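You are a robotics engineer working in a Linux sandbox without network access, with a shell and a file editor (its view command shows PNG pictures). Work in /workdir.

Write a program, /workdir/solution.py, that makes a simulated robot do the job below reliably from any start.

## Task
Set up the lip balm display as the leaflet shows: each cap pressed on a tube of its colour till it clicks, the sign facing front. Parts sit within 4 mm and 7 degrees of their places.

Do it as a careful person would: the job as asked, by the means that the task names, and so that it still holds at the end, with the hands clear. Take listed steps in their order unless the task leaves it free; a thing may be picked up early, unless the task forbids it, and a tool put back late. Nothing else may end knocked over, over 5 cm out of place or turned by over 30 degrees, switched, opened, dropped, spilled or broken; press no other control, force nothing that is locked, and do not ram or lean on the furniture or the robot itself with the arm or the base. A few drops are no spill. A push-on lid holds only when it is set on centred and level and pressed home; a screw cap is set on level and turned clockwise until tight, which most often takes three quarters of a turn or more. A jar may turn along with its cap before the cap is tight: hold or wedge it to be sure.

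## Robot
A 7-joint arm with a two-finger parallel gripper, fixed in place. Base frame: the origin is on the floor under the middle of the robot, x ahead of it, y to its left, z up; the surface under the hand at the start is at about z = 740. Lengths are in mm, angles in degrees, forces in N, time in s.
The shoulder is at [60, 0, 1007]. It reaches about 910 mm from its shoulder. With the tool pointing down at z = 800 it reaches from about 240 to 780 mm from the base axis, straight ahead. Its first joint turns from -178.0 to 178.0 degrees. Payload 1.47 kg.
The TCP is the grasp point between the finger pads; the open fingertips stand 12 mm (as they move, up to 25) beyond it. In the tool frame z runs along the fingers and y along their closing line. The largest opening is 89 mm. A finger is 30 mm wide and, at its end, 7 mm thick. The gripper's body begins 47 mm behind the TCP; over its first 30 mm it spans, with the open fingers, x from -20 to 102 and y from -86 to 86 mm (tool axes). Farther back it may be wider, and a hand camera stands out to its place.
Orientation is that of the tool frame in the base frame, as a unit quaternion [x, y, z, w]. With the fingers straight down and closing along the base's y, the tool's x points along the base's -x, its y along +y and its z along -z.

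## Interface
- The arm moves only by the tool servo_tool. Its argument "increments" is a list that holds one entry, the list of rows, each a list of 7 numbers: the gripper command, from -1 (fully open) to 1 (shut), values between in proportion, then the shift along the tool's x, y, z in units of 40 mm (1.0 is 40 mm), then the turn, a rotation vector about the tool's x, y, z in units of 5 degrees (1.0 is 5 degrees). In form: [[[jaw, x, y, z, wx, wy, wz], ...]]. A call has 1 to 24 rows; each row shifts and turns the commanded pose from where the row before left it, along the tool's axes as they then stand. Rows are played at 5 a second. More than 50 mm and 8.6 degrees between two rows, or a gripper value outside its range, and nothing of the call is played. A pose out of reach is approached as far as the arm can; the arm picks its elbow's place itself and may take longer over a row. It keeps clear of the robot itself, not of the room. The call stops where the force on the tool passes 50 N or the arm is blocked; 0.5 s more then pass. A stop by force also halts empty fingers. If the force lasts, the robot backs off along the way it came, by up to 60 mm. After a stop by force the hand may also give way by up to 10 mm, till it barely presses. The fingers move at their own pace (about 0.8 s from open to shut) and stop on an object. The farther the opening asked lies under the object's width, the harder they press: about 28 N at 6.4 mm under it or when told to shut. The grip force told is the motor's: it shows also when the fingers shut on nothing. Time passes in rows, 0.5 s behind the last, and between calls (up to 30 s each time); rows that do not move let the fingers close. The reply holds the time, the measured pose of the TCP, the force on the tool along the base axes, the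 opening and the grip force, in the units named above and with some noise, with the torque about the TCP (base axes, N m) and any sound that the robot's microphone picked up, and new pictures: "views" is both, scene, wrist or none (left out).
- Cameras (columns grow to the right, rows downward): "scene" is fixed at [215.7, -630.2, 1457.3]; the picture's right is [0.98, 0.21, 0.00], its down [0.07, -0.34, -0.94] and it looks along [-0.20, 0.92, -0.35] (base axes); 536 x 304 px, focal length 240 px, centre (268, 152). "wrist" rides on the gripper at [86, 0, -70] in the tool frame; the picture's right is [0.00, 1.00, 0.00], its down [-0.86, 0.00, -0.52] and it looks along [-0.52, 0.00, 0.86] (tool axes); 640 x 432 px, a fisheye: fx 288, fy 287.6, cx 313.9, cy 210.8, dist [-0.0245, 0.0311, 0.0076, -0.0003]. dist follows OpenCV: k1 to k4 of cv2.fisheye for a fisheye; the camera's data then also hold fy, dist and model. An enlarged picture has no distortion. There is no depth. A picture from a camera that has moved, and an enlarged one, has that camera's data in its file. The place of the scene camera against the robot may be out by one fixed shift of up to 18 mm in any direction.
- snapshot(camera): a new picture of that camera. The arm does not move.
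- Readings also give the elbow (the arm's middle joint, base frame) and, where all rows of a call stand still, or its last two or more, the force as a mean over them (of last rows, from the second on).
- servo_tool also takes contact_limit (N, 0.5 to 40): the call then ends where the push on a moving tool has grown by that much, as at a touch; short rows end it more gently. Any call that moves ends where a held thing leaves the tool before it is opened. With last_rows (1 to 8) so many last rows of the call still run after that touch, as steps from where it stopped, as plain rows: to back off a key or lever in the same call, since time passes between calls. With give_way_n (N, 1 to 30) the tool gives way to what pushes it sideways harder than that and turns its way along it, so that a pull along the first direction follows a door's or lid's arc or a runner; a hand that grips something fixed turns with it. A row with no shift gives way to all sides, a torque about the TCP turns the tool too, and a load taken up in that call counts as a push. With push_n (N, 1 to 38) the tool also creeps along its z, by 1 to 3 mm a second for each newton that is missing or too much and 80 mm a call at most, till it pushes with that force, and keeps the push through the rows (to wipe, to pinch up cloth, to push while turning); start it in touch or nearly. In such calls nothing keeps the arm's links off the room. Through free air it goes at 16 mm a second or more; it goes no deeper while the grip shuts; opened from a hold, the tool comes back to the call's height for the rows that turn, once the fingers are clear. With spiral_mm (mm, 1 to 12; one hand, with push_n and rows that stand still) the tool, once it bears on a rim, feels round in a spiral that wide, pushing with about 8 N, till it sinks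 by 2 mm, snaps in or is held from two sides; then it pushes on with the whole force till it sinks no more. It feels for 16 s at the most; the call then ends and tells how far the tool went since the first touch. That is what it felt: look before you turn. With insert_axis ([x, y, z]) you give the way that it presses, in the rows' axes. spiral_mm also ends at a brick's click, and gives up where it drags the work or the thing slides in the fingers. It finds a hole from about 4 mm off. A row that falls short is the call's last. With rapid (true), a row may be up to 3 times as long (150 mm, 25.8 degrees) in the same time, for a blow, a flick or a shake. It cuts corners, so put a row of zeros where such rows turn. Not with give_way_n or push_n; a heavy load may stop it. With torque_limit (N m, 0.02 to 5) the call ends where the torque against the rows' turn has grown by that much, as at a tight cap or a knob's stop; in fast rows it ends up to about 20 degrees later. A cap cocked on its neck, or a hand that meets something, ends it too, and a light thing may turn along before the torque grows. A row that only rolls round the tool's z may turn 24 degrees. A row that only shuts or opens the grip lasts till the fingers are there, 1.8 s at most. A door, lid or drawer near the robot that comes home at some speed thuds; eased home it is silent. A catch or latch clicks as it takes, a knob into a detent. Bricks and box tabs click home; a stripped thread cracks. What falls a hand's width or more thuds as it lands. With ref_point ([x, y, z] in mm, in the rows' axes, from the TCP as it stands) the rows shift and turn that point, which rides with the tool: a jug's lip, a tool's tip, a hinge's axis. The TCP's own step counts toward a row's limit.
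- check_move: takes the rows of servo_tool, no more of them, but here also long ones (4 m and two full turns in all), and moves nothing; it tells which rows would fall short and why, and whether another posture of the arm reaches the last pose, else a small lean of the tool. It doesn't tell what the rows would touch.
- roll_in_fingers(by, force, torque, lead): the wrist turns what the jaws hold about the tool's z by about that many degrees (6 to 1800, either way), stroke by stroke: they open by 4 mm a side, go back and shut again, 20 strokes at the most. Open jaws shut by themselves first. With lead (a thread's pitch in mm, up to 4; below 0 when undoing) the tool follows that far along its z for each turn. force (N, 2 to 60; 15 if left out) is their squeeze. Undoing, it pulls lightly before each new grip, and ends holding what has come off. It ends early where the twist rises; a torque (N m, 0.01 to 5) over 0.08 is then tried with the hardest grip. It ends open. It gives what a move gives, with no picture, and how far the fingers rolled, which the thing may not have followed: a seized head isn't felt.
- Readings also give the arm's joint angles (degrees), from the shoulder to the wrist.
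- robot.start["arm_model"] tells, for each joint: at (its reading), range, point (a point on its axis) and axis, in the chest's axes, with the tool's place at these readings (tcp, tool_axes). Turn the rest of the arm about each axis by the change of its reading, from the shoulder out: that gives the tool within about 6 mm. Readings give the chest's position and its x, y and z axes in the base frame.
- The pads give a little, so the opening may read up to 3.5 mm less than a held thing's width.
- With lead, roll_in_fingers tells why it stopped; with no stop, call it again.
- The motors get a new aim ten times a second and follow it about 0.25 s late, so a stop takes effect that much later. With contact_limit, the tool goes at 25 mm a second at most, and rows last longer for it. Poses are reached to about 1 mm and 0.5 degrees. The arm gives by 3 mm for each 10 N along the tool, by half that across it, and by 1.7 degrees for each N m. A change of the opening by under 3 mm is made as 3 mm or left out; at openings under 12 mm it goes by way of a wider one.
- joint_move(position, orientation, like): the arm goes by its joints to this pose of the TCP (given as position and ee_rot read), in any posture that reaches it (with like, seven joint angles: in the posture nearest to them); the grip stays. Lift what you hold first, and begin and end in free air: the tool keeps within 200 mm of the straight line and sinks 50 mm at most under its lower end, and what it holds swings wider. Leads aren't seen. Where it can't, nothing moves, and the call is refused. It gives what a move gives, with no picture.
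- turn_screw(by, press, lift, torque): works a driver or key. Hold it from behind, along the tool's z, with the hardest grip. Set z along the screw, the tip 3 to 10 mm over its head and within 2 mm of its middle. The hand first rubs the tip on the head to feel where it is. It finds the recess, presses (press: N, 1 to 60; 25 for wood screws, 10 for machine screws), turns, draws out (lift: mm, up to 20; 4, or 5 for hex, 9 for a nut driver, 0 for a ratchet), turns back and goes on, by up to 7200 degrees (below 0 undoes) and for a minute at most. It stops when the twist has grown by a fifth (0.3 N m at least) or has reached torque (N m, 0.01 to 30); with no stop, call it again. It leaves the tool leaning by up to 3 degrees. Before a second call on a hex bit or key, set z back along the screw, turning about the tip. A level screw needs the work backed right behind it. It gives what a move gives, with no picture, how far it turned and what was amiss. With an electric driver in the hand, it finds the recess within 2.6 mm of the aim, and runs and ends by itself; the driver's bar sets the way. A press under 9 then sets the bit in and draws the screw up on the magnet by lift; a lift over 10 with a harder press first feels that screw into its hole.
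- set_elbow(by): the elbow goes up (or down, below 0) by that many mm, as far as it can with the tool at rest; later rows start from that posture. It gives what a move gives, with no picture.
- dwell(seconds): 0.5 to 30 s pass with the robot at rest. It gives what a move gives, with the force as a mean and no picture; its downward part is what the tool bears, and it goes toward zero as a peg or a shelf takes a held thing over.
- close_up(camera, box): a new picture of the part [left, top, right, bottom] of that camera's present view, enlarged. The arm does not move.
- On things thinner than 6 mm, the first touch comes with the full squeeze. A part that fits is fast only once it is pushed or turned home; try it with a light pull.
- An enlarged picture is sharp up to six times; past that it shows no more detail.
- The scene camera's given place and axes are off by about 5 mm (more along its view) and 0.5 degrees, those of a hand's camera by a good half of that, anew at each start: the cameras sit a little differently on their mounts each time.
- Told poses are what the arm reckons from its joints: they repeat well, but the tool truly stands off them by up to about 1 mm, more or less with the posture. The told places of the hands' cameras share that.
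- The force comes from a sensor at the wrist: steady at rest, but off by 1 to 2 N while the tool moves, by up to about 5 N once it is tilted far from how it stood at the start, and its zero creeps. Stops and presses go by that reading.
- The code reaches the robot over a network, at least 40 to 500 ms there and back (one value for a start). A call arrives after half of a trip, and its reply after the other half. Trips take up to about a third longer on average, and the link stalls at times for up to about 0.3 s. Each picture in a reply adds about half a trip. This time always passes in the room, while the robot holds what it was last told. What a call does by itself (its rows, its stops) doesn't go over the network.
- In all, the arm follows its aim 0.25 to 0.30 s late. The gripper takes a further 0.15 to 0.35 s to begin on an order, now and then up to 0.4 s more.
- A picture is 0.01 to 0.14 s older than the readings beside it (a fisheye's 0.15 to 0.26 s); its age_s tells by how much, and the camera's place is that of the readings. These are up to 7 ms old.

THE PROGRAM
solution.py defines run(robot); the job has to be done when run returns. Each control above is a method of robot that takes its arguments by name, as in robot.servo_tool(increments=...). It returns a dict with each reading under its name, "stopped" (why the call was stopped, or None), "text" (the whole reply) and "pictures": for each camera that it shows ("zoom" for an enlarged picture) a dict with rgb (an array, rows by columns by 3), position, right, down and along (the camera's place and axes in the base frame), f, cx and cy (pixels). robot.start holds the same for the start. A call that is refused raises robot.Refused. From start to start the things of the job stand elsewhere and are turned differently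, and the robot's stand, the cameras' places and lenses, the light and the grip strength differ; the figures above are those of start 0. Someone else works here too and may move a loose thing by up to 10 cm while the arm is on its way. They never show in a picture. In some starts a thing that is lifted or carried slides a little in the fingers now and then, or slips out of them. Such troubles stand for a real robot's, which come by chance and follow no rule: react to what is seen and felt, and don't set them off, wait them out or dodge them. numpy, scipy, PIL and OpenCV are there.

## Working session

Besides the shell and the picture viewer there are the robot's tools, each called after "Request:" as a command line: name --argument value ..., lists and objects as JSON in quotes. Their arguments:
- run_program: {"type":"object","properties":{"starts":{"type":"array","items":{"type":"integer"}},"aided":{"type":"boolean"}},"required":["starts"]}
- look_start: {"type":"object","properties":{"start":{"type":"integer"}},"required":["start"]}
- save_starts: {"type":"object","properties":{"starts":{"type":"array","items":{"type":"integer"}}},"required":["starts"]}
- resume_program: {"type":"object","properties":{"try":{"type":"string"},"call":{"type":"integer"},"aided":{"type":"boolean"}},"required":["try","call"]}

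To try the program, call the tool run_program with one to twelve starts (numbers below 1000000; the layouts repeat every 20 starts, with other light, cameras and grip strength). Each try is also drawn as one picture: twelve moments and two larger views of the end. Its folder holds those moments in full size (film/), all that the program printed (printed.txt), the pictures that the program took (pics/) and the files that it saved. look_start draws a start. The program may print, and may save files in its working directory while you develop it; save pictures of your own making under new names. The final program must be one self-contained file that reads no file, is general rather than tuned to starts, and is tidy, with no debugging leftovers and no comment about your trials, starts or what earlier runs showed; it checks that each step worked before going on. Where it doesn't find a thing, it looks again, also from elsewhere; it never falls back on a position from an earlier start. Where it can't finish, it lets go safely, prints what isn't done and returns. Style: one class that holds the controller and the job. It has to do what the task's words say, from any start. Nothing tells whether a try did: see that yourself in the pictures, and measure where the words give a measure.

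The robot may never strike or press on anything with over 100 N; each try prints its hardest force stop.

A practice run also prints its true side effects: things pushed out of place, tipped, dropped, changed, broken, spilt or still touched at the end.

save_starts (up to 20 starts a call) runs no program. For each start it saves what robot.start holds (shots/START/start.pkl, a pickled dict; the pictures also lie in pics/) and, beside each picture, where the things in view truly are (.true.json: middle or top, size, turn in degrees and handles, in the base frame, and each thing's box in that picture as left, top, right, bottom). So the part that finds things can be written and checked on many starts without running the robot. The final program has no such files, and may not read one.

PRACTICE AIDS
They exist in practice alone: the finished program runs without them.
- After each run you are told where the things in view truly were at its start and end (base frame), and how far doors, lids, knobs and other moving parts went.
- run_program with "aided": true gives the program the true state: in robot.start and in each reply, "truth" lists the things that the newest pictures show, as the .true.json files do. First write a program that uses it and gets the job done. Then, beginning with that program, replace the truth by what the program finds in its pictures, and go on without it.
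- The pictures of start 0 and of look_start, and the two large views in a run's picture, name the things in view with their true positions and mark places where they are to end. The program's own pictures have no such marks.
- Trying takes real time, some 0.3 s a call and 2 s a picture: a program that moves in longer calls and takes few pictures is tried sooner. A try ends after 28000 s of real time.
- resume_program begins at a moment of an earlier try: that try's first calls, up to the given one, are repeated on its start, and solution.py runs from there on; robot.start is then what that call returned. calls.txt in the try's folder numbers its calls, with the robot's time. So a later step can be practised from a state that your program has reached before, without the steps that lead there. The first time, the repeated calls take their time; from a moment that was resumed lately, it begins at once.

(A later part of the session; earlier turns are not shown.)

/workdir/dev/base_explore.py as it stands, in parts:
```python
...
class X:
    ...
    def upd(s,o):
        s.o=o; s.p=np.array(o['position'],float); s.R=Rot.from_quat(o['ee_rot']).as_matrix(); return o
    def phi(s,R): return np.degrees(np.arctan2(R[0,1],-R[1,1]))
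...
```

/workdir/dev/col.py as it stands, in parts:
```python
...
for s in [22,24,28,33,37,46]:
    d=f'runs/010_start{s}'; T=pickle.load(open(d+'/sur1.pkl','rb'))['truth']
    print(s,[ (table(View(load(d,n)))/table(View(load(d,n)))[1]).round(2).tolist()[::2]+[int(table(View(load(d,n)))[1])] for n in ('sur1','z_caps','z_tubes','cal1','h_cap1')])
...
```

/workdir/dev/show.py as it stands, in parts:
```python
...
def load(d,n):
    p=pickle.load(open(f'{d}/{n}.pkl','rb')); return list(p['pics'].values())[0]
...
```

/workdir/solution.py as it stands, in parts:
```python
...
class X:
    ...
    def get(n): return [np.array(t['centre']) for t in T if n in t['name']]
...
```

View /workdir/dev/out.png

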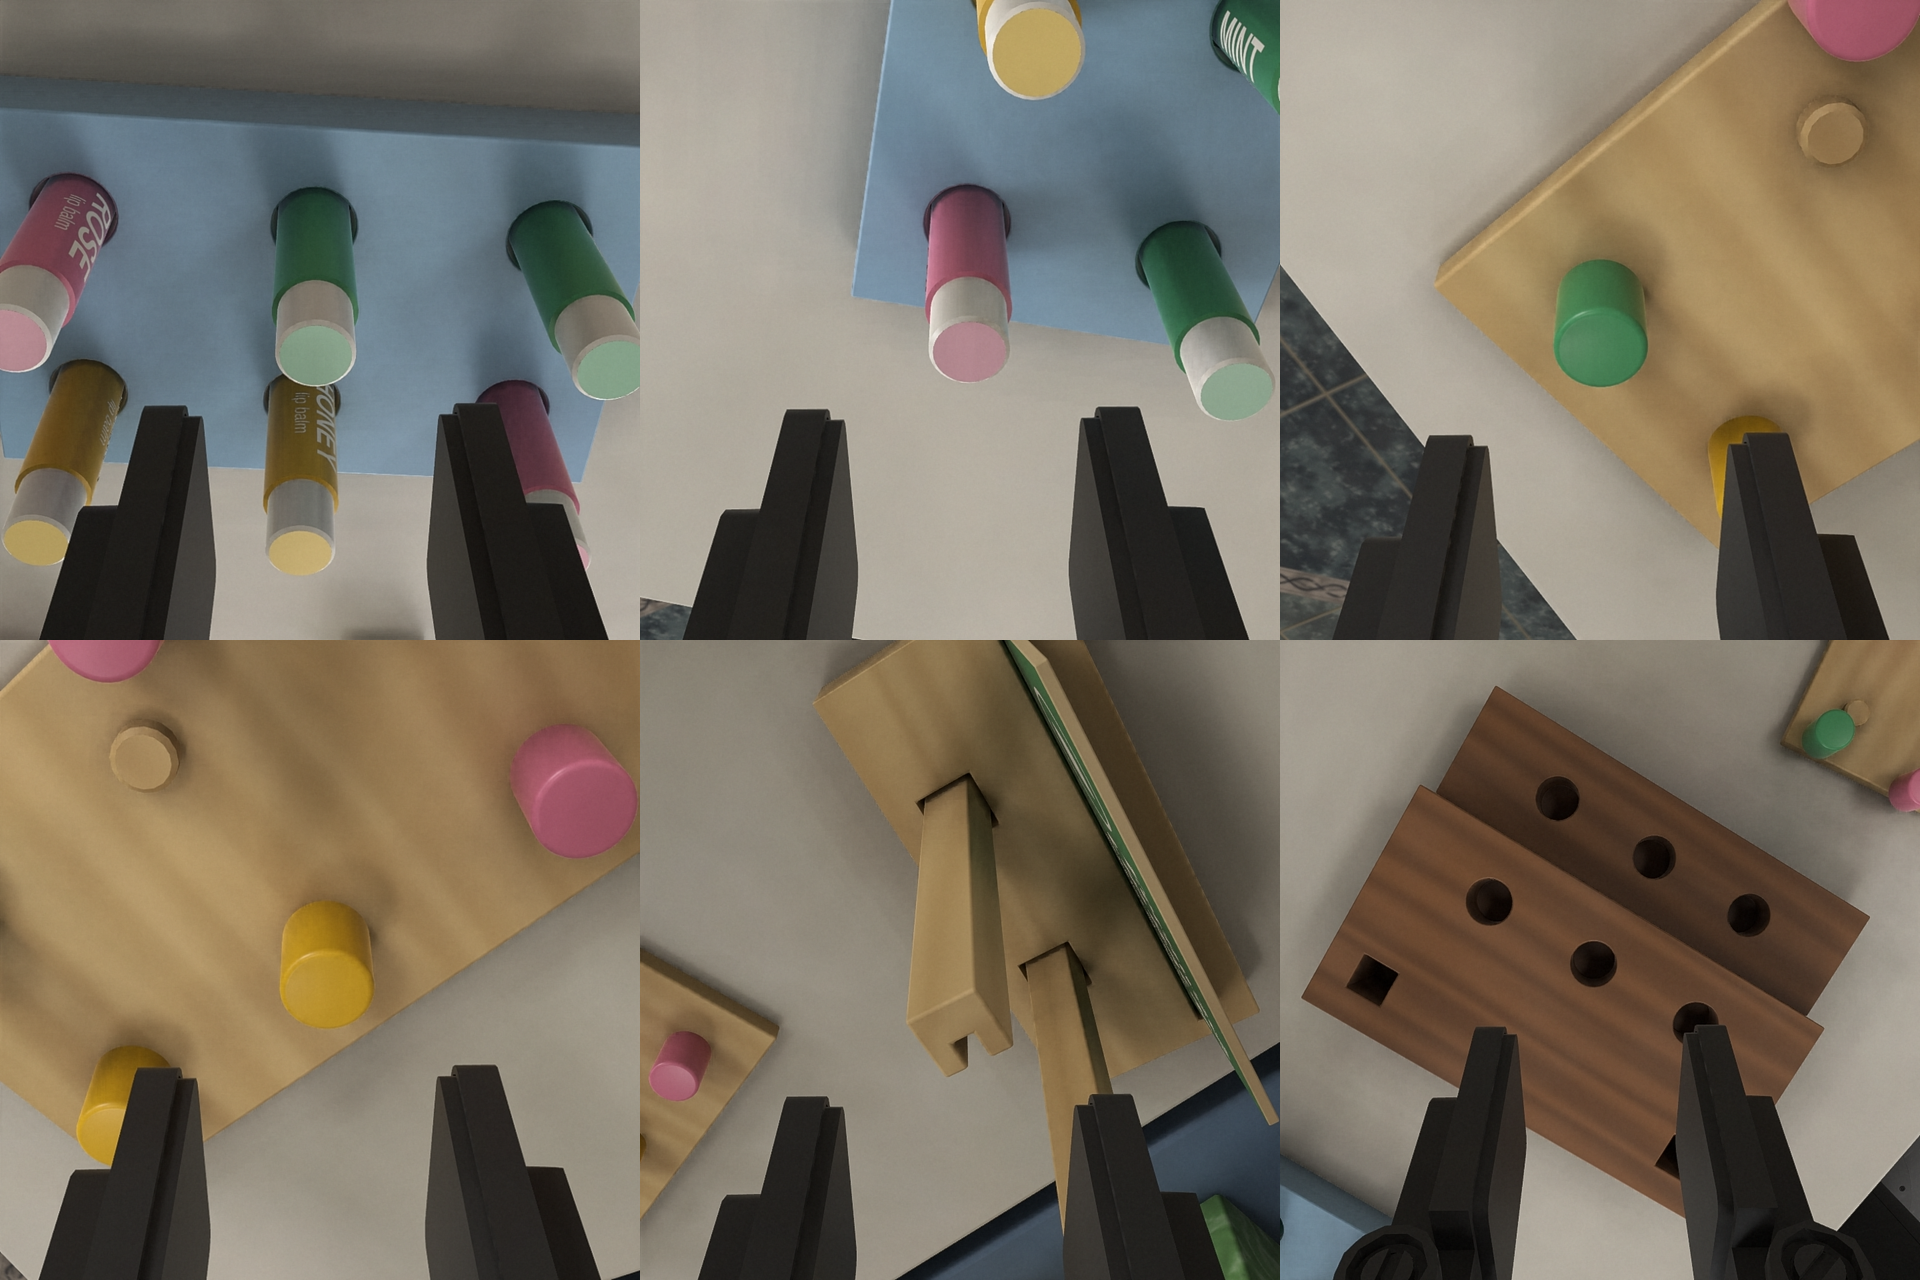

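```bash
cd /workdir; mkdir -p src; cat > src/10_head.py <<'E'
"""Sets up the lip balm display in the order of its leaflet.

Parts are found by fitting their outlines to close-ups of the wrist camera, whose mount is first
calibrated on the stand. Each part is measured again in the fingers, in the same picture as the
place that it goes to, and is then set in by touch.

Poses are 4 x 4 matrices, lengths mm, angles degrees. A part's frame lies in the middle of its foot
with z along its height. Stand and sign face their -y; a post's slot opens to its +x.
"""
from types import SimpleNamespace

import cv2
import numpy as np
from scipy.optimize import least_squares
from scipy.spatial.transform import Rotation

# The kit
TABLE = 740.0
COLUMNS = {"mint": -45.0, "rose": 0.0, "honey": 45.0}   # the stand's x, as the leaflet shows
ROWS = {"back": (1.8, 52.0), "front": (-45.3, 30.0)}    # the stand's y, and the step's height
STEP_Y = -23.0
TUBE_HOLE, TUBE_DEPTH = 8.7, 20.0
POST_X, POST_Y, POST_HOLE, POST_DEPTH = 68.1, 49.9, 7.35, 30.0
SHOULDER_OF_TUBE = 49.0
SLOT_DEPTH = 50.0
SIZE = {"stand": (176.0, 140.0, 52.0), "tube": (15.2, 15.2, 62.0), "cap": (17.1, 17.1, 18.0),
        "post": (14.0, 14.0, 125.0), "sign": (132.0, 3.0, 70.0)}
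RESTS_AT = {"stand": 0.0, "tube": 5.0, "cap": 8.0, "post": 4.0, "sign": 6.0}   # in its holder
HELD_UP_TO = {"stand": 0.0, "tube": 20.0, "cap": 0.0, "post": 18.0, "sign": 18.0}

# The robot
SHOULDER = np.array([60.0, 0.0, 1007.0])
FINGERTIP = 25.0   # beyond the TCP, at small openings
FULL_OPENING = 89.0
UP = np.array([0.0, 0.0, 1.0])


# ---------------------------------------------------------------- poses

def wrap(angle):
    return (angle + 180.0) % 360.0 - 180.0


def heading(vector):
    return np.degrees(np.arctan2(vector[1], vector[0]))


def along(angle):
    return np.array([np.cos(np.radians(angle)), np.sin(np.radians(angle)), 0.0])


def unit(vector):
    return vector / np.maximum(np.linalg.norm(vector, axis=-1, keepdims=True), 1e-9)


def pose(shift=(0, 0, 0), turn=(0, 0, 0)):
    """A pose from a shift and a rotation vector."""
    matrix = np.eye(4)
    matrix[:3, :3] = Rotation.from_rotvec(np.radians(turn)).as_matrix()
    matrix[:3, 3] = shift
    return matrix


def upright(point, yaw=0.0):
    return pose(point, (0, 0, yaw))


def hand_pose(point, yaw, pitch=0.0):
    """Fingers down, the camera's side toward yaw; pitch raises that side."""
    return upright(point, yaw) @ pose(turn=(180, 0, 0)) @ pose(turn=(0, pitch, 0))


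def hand_yaw(hand):
    return heading(hand[:3, 1]) + 90.0


def inverse(matrix):
    return np.linalg.inv(matrix)


def apply(matrix, points):
    return np.asarray(points, float) @ matrix[:3, :3].T + matrix[:3, 3]


def shifted(matrix, shift):
    return pose(shift) @ matrix


def raised(matrix, height):
    return shifted(matrix, height * UP)


def turn_of(matrix):
    return np.degrees(Rotation.from_matrix(matrix[:3, :3]).as_rotvec())


def lean_of(matrix):
    return np.degrees(np.arccos(np.clip(matrix[2, 2], -1, 1)))


def gap(a, b):
    """The level distance between two poses."""
    return np.linalg.norm(a[:2, 3] - b[:2, 3])


def grid(*axes):
    return np.stack(np.meshgrid(*axes, indexing="ij"), -1).reshape(-1, len(axes))


def span(half, step):
    count = int(np.ceil(half / step))
    return np.arange(-count, count + 1) * step

E
cat > src/20_shapes.py <<'E'

# ---------------------------------------------------------------- shapes of the parts

def ring(centre, radius, count):
    """Points, tangents and outward normals of a level circle."""
    out = np.array([along(a) for a in np.arange(count) * 360.0 / count])
    return np.asarray(centre) + radius * out, np.cross(UP, out), out


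def segment(a, b, count):
    a, b = np.asarray(a, float), np.asarray(b, float)
    return a + np.outer((np.arange(count) + 0.5) / count, b - a), np.tile(unit(b - a), (count, 1))


def polyline(corners, spacing):
    return [segment(a, b, max(3, int(np.linalg.norm(np.subtract(a, b)) / spacing)))
            for a, b in zip(corners, corners[1:])]


def round_edges(rings, sides, eye):
    """Visible edges of a turned part; rings are (radius, z, faces), faces being 'side',
    'top' (all round, seen from above), 'foot' (from below) or 'far' (the half turned away)."""
    edges = []
    for radius, z, faces in rings:
        points, tangents, out = ring((0, 0, z), radius, 36)
        near = ((eye - points) * out).sum(1) > 0
        seen = (("side" in faces) & near | ("far" in faces and eye[2] > z) & ~near
                | ("top" in faces and eye[2] > z) | ("foot" in faces and eye[2] < z))
        edges.append((points[seen], tangents[seen]))
    distance = np.hypot(*eye[:2])
    for radius, low, high, count in sides:
        if distance > radius and distance > 0.1 * abs(eye[2]):
            for side in (-1, 1):
                foot = radius * along(heading(eye) + side * np.degrees(np.arccos(radius / distance)))
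                edges.append(segment(foot + low * UP, foot + high * UP, count))
    return edges


def box_edges(low, high, eye, counts):
    """Visible edges of a box, with counts points on those along x, y and z."""
    limits, edges = np.array([low, high], float), []
    for axis in range(3):
        others = [(axis + 1) % 3, (axis + 2) % 3]
        for sides in ((0, 0), (0, 1), (1, 0), (1, 1)):
            ends = limits.copy()
            ends[:, others] = limits[sides, others]
            if ((eye - ends[0])[others] * (2 * np.array(sides) - 1) > 0).any():
                edges.append(segment(ends[0], ends[1], counts[axis]))
    return edges


def stand_edges(eye):
    edges = [ring((x, y, z), TUBE_HOLE, 20)[:2] for x in COLUMNS.values() for y, z in ROWS.values()]
    (wide, deep, top), low = np.array(SIZE["stand"]) / (2, 2, 1), ROWS["front"][1]
    square = POST_HOLE * np.array([(-1, -1, 0), (1, -1, 0), (1, 1, 0), (-1, 1, 0), (-1, -1, 0)])
    for side in (-1, 1):
        edges += polyline(square + (side * POST_X, POST_Y, top), 2.4)
        if side * eye[0] < wide:
            edges += polyline([(side * wide, STEP_Y, top), (side * wide, deep, top)], 5)
            edges += polyline([(side * wide, -deep, low), (side * wide, -45, low)], 5)
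    if eye[1] < deep:
        edges += polyline([(-wide, deep, top), (wide, deep, top)], 5)
    if eye[1] > -deep:
        edges += polyline([(-wide, -deep, low), (wide, -deep, low)], 5)
    return edges


def post_edges(eye):
    half, top, lip, back = SIZE["post"][0] / 2, SIZE["post"][2], 2.0, 1.0
    edges = box_edges((-half, -half, 0), (half, half, top), eye, (10, 10, 14))
    edges = [(p[keep], t[keep]) for p, t in edges
             for keep in [(p[:, 2] < top) | (p[:, 0] < half) | (abs(p[:, 1]) > lip)]]
    if eye[2] > top:
        edges += polyline([(half, -lip, top), (back, -lip, top), (back, lip, top), (half, lip, top)], 1)
    if eye[0] > half:
        edges += [segment((half, y, top - SLOT_DEPTH), (half, y, top), 8) for y in (-lip, lip)]
    return edges


def outline(kind, eye):
    """Points and tangents of the edges that show from eye, all in the part's frame."""
    wide, deep, top = np.array(SIZE[kind]) / (2, 2, 1)
    if kind == "tube":
        edges = round_edges([(7.3, 0.3, "side foot"), (wide, 7.5, "side"), (6.7, SHOULDER_OF_TUBE, "side"),
                             (5.8, top, "top")], [(wide, 9, 47, 14), (6.7, 52, 61, 5)], eye)
    elif kind == "cap":
        edges = round_edges([(wide, 0, "side foot"), (wide - 0.3, top - 0.4, "far" if eye[2] > top else "side")],
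                            [(wide, 1, top - 2, 8)], eye)
    elif kind == "post":
        edges = post_edges(eye)
    elif kind == "sign":
        edges = box_edges((-wide, -deep, 0), (wide, deep, top), eye, (24, 6, 14))
    else:
        edges = stand_edges(eye)
    return np.vstack([e[0] for e in edges]), np.vstack([e[1] for e in edges])


def skin(kind, colour, eye):
    """{colour: points} of the part's faces that show from eye, in its frame."""
    wide, deep, top = np.array(SIZE[kind]) / (2, 2, 1)
    if kind == "stand":
        return {"brown": grid([-75, -22, 22, 75], [-12, 22], [top]),
                "dark": grid(list(COLUMNS.values()), [ROWS["back"][0]], [top])}
    if kind == "sign":
        face = grid(span(55, 22), [0], [20, 40, 62])
        return {"mint" if eye[1] < 0 else "wood": face} if abs(eye[1]) > 30 else {"wood": grid(span(55, 11), [0], [top])}
    flank = np.array([0.85 * wide * along(heading(eye) + a) for a in (-50, -15, 15, 50)])
    lid = ring((0, 0, top), 0.55 * wide, 8)[0]
    if kind == "post":
        return {"wood": np.vstack([flank + z * UP for z in (30, 50, 70, 90, 110)])}
    heights = (24, 34, 44) if kind == "tube" else (4, 9, 14)
    faces = [lid] if eye[2] > top else []
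    if np.hypot(*eye[:2]) > 0.35 * abs(eye[2] - top) or not faces:
        faces += [flank + z * UP for z in heights]
    return {colour: np.vstack(faces)}


def finger_boxes(opening):
    """The boxes (low, high) of the fingers and their links in the tool frame."""
    half = opening / 2
    reach = FINGERTIP - 13.0 * (opening / FULL_OPENING) ** 3
    boxes = []
    for x, inner, outer, near, far in ((15.5, 0.0, 7.5, -45, 0), (11, 7, 14, -50, -18), (18, -1, 28, -72, -40)):
        boxes += [((-x, half + inner, reach + near), (x, half + outer, reach + far)),
                  ((-x, -half - outer, reach + near), (x, -half - inner, reach + far))]
    return np.array(boxes + [((-40, -56, -150), (40, 56, -47))], float)

E
cat > src/30_vision.py <<'E'

# ---------------------------------------------------------------- pictures

def table_colour(rgb):
    """The colour of the bare table, which serves as white."""
    pixels = rgb[::3, ::3].reshape(-1, 3) + 1.0
    tint = np.log(pixels[:, ::2] / pixels[:, 1:2])
    white, limit = np.array([0.05, -0.08]), 0.2
    for _ in range(4):
        grey = (np.linalg.norm(tint - white, axis=1) < limit) & (pixels[:, 1] > np.median(pixels[:, 1]))
        if grey.sum() < 50:
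            return np.full(3, pixels[:, 1].mean())
        white, limit = np.median(tint[grey], 0), 0.08
    return np.median(pixels[grey], 0)


def make_view(picture, mount, white, hand, opening):
    """A picture with its camera's pose put right by mount, and the hand that stands in it."""
    left, _, right = np.linalg.svd(np.array([picture["right"], picture["down"], picture["along"]]).T)
    told = pose(picture["position"])
    told[:3, :3] = left @ right
    return SimpleNamespace(
        told=told, camera=told @ mount, hand=hand, opening=opening, cache={},
        focal=np.array([picture["f"], picture.get("fy", picture["f"])]),
        centre=np.array([picture["cx"], picture["cy"]]), fisheye=picture.get("dist"),
        image=(picture["rgb"] / white).astype(np.float32))


def project(view, points, camera=None):
    camera = view.camera if camera is None else camera
    local = (np.asarray(points, float) - camera[:3, 3]) @ camera[:3, :3]
    if view.fisheye is None:
        return local[..., :2] / np.maximum(local[..., 2:], 1.0) * view.focal + view.centre
    angle = np.arctan2(np.linalg.norm(local[..., :2], axis=-1, keepdims=True), local[..., 2:])
    bent = angle * (1 + sum(k * np.minimum(angle, 1.4) ** (2 * i + 2) for i, k in enumerate(view.fisheye)))
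    return unit(local[..., :2]) * bent * view.focal + view.centre


def pixels_per_mm(view, point):
    return view.focal[0] / np.linalg.norm(np.asarray(point) - view.camera[:3, 3])


def sample(image, pixels, outside=0.0):
    """The image at an array of pixels (..., 2)."""
    flat = pixels.reshape(-1, 2).astype(np.float32)
    rows = np.resize(flat, (len(flat) // 1024 + 1, 1024, 2))
    values = cv2.remap(image, rows, None, cv2.INTER_LINEAR, borderValue=(outside,) * 4)
    return values.reshape(-1, *image.shape[2:])[:len(flat)].reshape(*pixels.shape[:-1], *image.shape[2:])


def hidden(view, points):
    """Which points lie outside the picture or behind the hand."""
    to_hand = inverse(view.hand)
    eye = apply(to_hand, view.camera[:3, 3])
    rays = (apply(to_hand, points) - eye)[:, None, None]
    crossings = (finger_boxes(view.opening) - eye) / np.where(abs(rays) < 1e-9, 1e-9, rays)
    enters, leaves = crossings.min(2).max(2), crossings.max(2).min(2)
    pixels, size = project(view, points), np.array(view.image.shape[1::-1])
    return ((enters < leaves) & (enters < 0.97) & (leaves > 0)).any(1) | ((pixels < 4) | (pixels > size - 5)).any(1)


def colour_map(view, colour):
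    """1 where the picture has that colour."""
    if "hsv" not in view.cache:
        view.cache["hsv"] = cv2.split(cv2.cvtColor(cv2.GaussianBlur(view.image, (0, 0), 0.8), cv2.COLOR_RGB2HSV))
    if colour not in view.cache:
        hue, strength, value = view.cache["hsv"]

        def tint(low, high, least, most=1.0):
            return (hue > low) & (hue < high) & (strength > least) & (strength <= most) & (value > 0.1)
        masks = {"mint": lambda: tint(112, 172, 0.13), "rose": lambda: tint(305, 356, 0.12),
                 "honey": lambda: tint(37, 62, 0.53) | tint(42, 62, 0.3),
                 "wood": lambda: tint(29, 50, 0.24, 0.6), "brown": lambda: tint(12, 31, 0.33),
                 "dark": lambda: value < 0.3}
        view.cache[colour] = masks[colour]().astype(np.float32)
    return view.cache[colour]


def edge_map(view, blur):
    """How strongly an edge runs through each pixel, as (cos, sin) of twice its normal's angle."""
    blur = max(0.7, round(blur * 2) / 2)
    if blur not in view.cache:
        smooth = cv2.GaussianBlur(view.image, (0, 0), 0.6 * blur)
        scale = 0.3 * blur / (smooth.mean(2, keepdims=True) + 0.2)
        gx, gy = cv2.Sobel(smooth, -1, 1, 0) * scale, cv2.Sobel(smooth, -1, 0, 1) * scale
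        tensor = cv2.GaussianBlur(np.dstack([(gx * gx - gy * gy).sum(2), (2 * gx * gy).sum(2),
                                             (gx * gx + gy * gy).sum(2)]), (0, 0), 0.6 * blur)
        size = np.sqrt(tensor[..., 2:])
        view.cache[blur] = np.ascontiguousarray(tensor[..., :2] / (size + 1e-4) / (size + 0.15))
    return view.cache[blur]


def seen_edges(view, part, place):
    """The part's outline at that place: its points in its own frame and in the base frame, and
    their normals in the picture."""
    local, tangents = outline(part.kind, apply(inverse(place), view.camera[:3, 3]))
    keep = local[:, 2] >= part.sunk
    local, tangents = local[keep], tangents[keep]
    points = apply(place, local)
    run = unit(project(view, apply(place, local + 0.2 * tangents)) - project(view, points))
    return local, points, run[:, ::-1] * (1, -1)


def colour_share(view, part, place, shifts):
    """How much of the part's skin shows its colour, for each shift of the place."""
    faces = skin(part.kind, part.colour, apply(inverse(place), view.camera[:3, 3]))
    return np.mean([sample(colour_map(view, colour), project(view, apply(place, points) + shifts[:, None])).mean(1)
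                    for colour, points in faces.items()], 0)


def scan(view, part, places, shifts, step, count):
    """The count best (score, pose) among all shifts of the places, well apart from one another."""
    found = []
    for place in places:
        middle = shifts.mean(0)
        place, moves = shifted(place, middle), shifts - middle
        colours = colour_share(view, part, place, moves)
        likely = np.argsort(-colours)[:2500]
        likely = likely[colours[likely] > 0.3]
        if not len(likely):
            continue
        _, points, normals = seen_edges(view, part, place)
        thin = slice(None, None, max(1, len(points) // 100))
        doubled = np.stack([normals[:, 0] ** 2 - normals[:, 1] ** 2, 2 * normals.prod(1)], 1)[thin]
        edges = edge_map(view, 0.6 * step * pixels_per_mm(view, points.mean(0)))
        fits = (sample(edges, project(view, points[thin] + moves[likely, None])) * doubled).sum(2).mean(1)
        scores = fits + 0.3 * colours[likely]
        for _ in range(count):
            best = scores.argmax()
            if scores[best] > 0:
                found.append((scores[best], shifted(place, moves[likely[best]])))
            scores[np.linalg.norm(moves[likely] - moves[likely[best]], axis=1) < 3 * step] = 0
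    return sorted(found, key=lambda item: -item[0])[:count]


def match_edges(view, part, place, reach):
    """For the outline's visible points: the nearest clear edge within reach (mm) in the picture."""
    local, points, normals = seen_edges(view, part, place)
    visible = ~hidden(view, points)
    local, points, normals = local[visible], points[visible], normals[visible]
    scale = pixels_per_mm(view, apply(place, local.mean(0)) if len(local) else place[:3, 3])
    reach = max(reach * scale, 1.5)
    steps = span(reach + 2, 0.5)
    pixels = project(view, points)
    across = normals[:, None, None] * steps[:, None, None]
    beside = (normals[:, ::-1] * (1, -1))[:, None, None] * span(1.5, 0.75)[:, None]
    profile = sample(view.image, pixels[:, None, None] + across + beside, np.nan).mean(2)
    rise = np.linalg.norm(profile[:, 4:] - profile[:, :-4], axis=2)
    rise = np.nan_to_num(rise / (profile.mean(2).mean(1, keepdims=True) + 0.2))
    before, here, after = rise[:, :-2], rise[:, 1:-1], rise[:, 2:]
    offsets = steps[3:-3] + 0.25 * (before - after) / np.minimum(before - 2 * here + after, -1e-9)
    peaks = (here >= before) & (here > after) & (here > 0.045)
    merit = np.where(peaks, np.minimum(here, 0.5) ** 0.7 * np.exp(-np.where(peaks, offsets / reach, 0) ** 2), 0)
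    best = (np.arange(len(local)), merit.argmax(1))
    found = peaks[best]
    offset = np.where(found, offsets[best], np.inf)
    return SimpleNamespace(local=local[found], normals=normals[found], weight=np.minimum(here[best][found] / 0.2, 1),
                           pixels=pixels[found] + normals[found] * offset[found, None], scale=scale,
                           share=(abs(offset) < max(0.9, 0.3 * scale)).sum() / max(len(local), 12),
                           visible=visible.mean())


def edge_errors(view, matches, place, camera=None):
    """How far (mm) the outline lies from the edges that were matched."""
    apart = project(view, apply(place, matches.local), camera) - matches.pixels
    return (apart * matches.normals).sum(1) / matches.scale


def refine(view, part, place, play, frame=None, reaches=(2.0, 1.2, 0.7, 0.5)):
    """Fits the pose to the picture's edges. play tells how far it may shift along and turn about
    the axes of frame (by default, level axes at its own origin). Returns pose and quality."""
    frame = pose(place[:3, 3]) if frame is None else frame
    within, play, change = inverse(frame) @ place, np.asarray(play, float), np.zeros(6)

    def placed(by):
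        return frame @ pose(*np.split(by * play, 2)) @ within
    for reach in reaches:
        matches = match_edges(view, part, placed(change), reach)
        if len(matches.local) < 8:
            return place, 0.0
        for _ in range(3):
            errors = edge_errors(view, matches, placed(change))
            slopes = np.stack([(edge_errors(view, matches, placed(change + 1e-3 * axis)) - errors) / 1e-3
                               for axis in np.eye(6)], 1)
            weights = matches.weight / (1 + (errors / max(0.3 * reach, 0.4 / matches.scale)) ** 2) / 0.3 ** 2
            change -= np.linalg.solve(slopes.T * weights @ slopes + np.eye(6), slopes.T * weights @ errors + change)
    place = placed(change)
    matches = match_edges(view, part, place, reaches[-1])
    colour = colour_share(view, part, place, np.zeros((1, 3)))[0]
    return place, matches.share * min(1.0, 0.4 + colour) * min(1.0, matches.visible / 0.3)


def locate(view, part, places, shifts, step, play, frame=None, count=3):
    """The best (pose, quality) of the part among all shifts of the places."""
    fits = [refine(view, part, place, play, frame, (1.2 * step, 0.7 * step, 0.7, 0.5))
            for _, place in scan(view, part, places, shifts, step, count)]
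    return max(fits, key=lambda fit: fit[1], default=(places[0], 0.0))


def calibrate(views, stand):
    """The camera's true pose in its told frame, and the stand's pose, from views on all sides."""
    matches = []
    for view in views:
        place, quality = locate(view, stand, [stand.pose @ upright((0, 0, 0), a) for a in span(3, 1.5)],
                                grid(span(16, 2), span(16, 2), [0]), 2, (5, 5, 5, 0.5, 0.5, 3), count=2)
        if quality > 0.5:
            matches.append((view, match_edges(view, stand, place, 0.5), place))
    if len(matches) < 3 or max(gap(m[2], matches[0][2]) for m in matches) > 16:
        return None

    def unpack(x):
        return pose(x[:3], x[3:6]), stand.pose @ upright((x[6], x[7], 0), x[8])

    def errors(x):
        mount, place = unpack(x)
        return np.concatenate([edge_errors(view, found, place, view.told @ mount) for view, found, _ in matches]
                              + [x[:6] * (0.2, 0.2, 0.2, 2, 2, 2)])
    result = least_squares(errors, np.zeros(9), loss="soft_l1", f_scale=0.5)
    return unpack(result.x) if np.median(abs(result.fun)) < 0.5 else None

E
cat > dev/lib.py <<'E'
import pickle,glob,time,sys
for f in ('10_head','20_shapes','30_vision'): exec(compile(open(f'/workdir/src/{f}.py').read(),f,'exec'))
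np.set_printoptions(precision=2,suppress=True,linewidth=200)
def Part(kind,colour=None,pose=None,sunk=0): return SimpleNamespace(kind=kind,colour=colour,pose=pose,sunk=sunk)
def raw(d,n): return pickle.load(open(f'{d}/{n}.pkl','rb'))
def getview(d,n,mount=np.eye(4),white=None):
    r=raw(d,n); pic=list(r['pics'].values())[0]; H=pose(r['p']); H[:3,:3]=r['R']
    if white is None: white=table_colour(pic['rgb'])
    return make_view(pic,mount,white,H,r['o']['gripper_width'])
def draw(view,items,im=None):
    im=np.clip(view.image[...,::-1]*150,0,255).astype(np.uint8).copy() if im is None else im
    for part,place in items:
        _,P,_=seen_edges(view,part,place); h=hidden(view,P)
        for a,k in zip(project(view,P),h):
            if abs(a).max()<5000: cv2.circle(im,tuple(np.round(a*8).astype(int)),8,(255,128,0) if k else (0,0,255),-1,cv2.LINE_AA,shift=3)
    return im
def sheet(ims,k=3,size=640,name='dev/out.png'):
    ims=[cv2.copyMakeBorder(i,0,max(0,640-i.shape[0]),0,max(0,640-i.shape[1]),0) for i in ims]
    ims=[cv2.resize(i,(size,size),interpolation=cv2.INTER_AREA) for i in ims]
    while len(ims)%k: ims.append(ims[0]*0)
    cv2.imwrite(name,np.vstack([np.hstack(ims[i:i+k]) for i in range(0,len(ims),k)]))
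def desc(P): return f'{P[:3,3].round(2)} yaw {heading(P[:3,0]):.2f} lean {lean_of(P):.2f}'
E
cat > dev/t1.py <<'E'
exec(open('dev/lib.py').read())
M={}
for s in [22,24,28,33,37,46]:
    d=f'runs/010_start{s}'; T=raw(d,'sur1')['truth']; S=[t for t in T if 'stand' in t['name']][0]
    v=getview(d,'sur1'); white=table_colour(list(raw(d,'sur1')['pics'].values())[0]['rgb'])
    t=time.time(); st=Part('stand')
    P,q=locate(v,st,[upright((S['centre'][0]+20,S['centre'][1]-10,740),a) for a in range(0,360,6)],grid(span(50,4),span(50,4),[0]),4,(10,10,3,.01,.01,5))
    print(s,S['centre'],S['yaw'],desc(P),round(q,2),round(time.time()-t,2))
    P[2,3]=740; st.pose=P; t=time.time()
    V=[getview(d,'cal%d'%i,white=white) for i in range(4)]
    m,P=calibrate(V,st); M[s]=(m,white)
    print('   mount',m[:3,3],turn_of(m),desc(P),round(time.time()-t,2))
    for i in range(4):
        v=getview(d,'cal%d'%i,m,white); p,q=refine(v,st,P,(3,3,2,.01,.01,2)); print('      ',(p-P)[:3,3],round(heading(p[:3,0])-heading(P[:3,0]),2),round(q,2),end='')
    print()
pickle.dump(M,open('dev/mounts.pkl','wb'))
E
python3 dev/t1.py
```

```text
22 [520.0, 234.0, 766.0] -46.0 [521.37 239.71 734.08] yaw -45.37 lean 0.00 0.94 1.54
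   mount [ 2.94 -1.01 -4.92] [-0.28  0.13 -0.18] [520.73 232.95 740.  ] yaw -45.43 lean 0.00 0.87
       [ 0.11 -0.02 -0.59] -0.11 0.94       [ 0.01 -0.11  0.3 ] 0.01 0.9       [0.05 0.09 0.08] -0.0 0.96       [-0.1  -0.09  0.15] 0.06 0.95
24 [459.0, 263.0, 766.0] 52.0 [460.04 266.84 743.98] yaw 52.54 lean 0.00 1.0 1.18
   mount [-0.95  0.27  3.26] [-0.1   0.41  0.09] [458.8  263.35 740.  ] yaw 52.44 lean 0.00 0.79
       [0.15 0.01 0.06] -0.24 0.97       [-0.11 -0.22 -0.44] -0.0 0.93       [-0.08  0.1   0.38] 0.19 0.88       [-0.04 -0.21  0.05] 0.06 0.87
28 [420.0, 242.0, 766.0] -108.0 [418.07 241.23 741.83] yaw -107.51 lean 0.00 1.0 1.12
   mount [-1.6  -1.91  2.43] [0.08 0.05 0.28] [419.78 242.05 740.  ] yaw -107.77 lean 0.00 0.59
       [0.16 0.08 0.22] -0.12 1.0       [-0.22 -0.06  0.02] -0.1 0.99       [ 0.13  0.08 -0.05] 0.09 1.0       [-0.13 -0.09 -0.19] 0.05 1.0
33 [491.0, -98.0, 766.0] 167.0 [493.82 -97.55 737.96] yaw 166.94 lean 0.00 1.0 0.97
   mount [-0.61  0.4  -2.92] [0.02 0.27 0.34] [492.19 -98.89 740.  ] yaw 166.56 lean 0.00 0.56
       [-0.   -0.1  -0.06] -0.12 1.0       [-0.15 -0.11 -0.48] -0.02 0.99       [-0.09  0.04  0.3 ] 0.03 1.0       [-0.02 -0.07  0.08] 0.06 1.0
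37 [438.0, -84.0, 766.0] 108.0 [439.72 -80.07 743.02] yaw 107.72 lean 0.00 0.94 1.03
   mount [ 2.82 -0.62  2.53] [ 0.06 -0.28 -0.08] [438.53 -82.69 740.  ] yaw 107.73 lean 0.00 0.56
       [0.21 0.1  0.27] -0.09 0.97       [-0.28 -0.08 -0.15] 0.07 0.97       [0.11 0.32 0.24] 0.08 0.83       [-0.24 -0.31 -0.1 ] 0.0 0.99
46 [354.0, -92.0, 766.0] -177.0 [355.65 -87.84 743.74] yaw -177.13 lean 0.00 0.88 1.04
   mount [3.44 0.33 4.  ] [ 0.09  0.04 -0.48] [354.66 -91.95 740.  ] yaw -176.55 lean 0.00 0.58
       [-0.03  0.    0.15] -0.08 0.93       [-0.08 -0.06 -0.23] 0.03 0.99       [-0.01 -0.03 -0.  ] 0.02 0.99       [ 0.1   0.09 -0.11] 0.03 0.99
```

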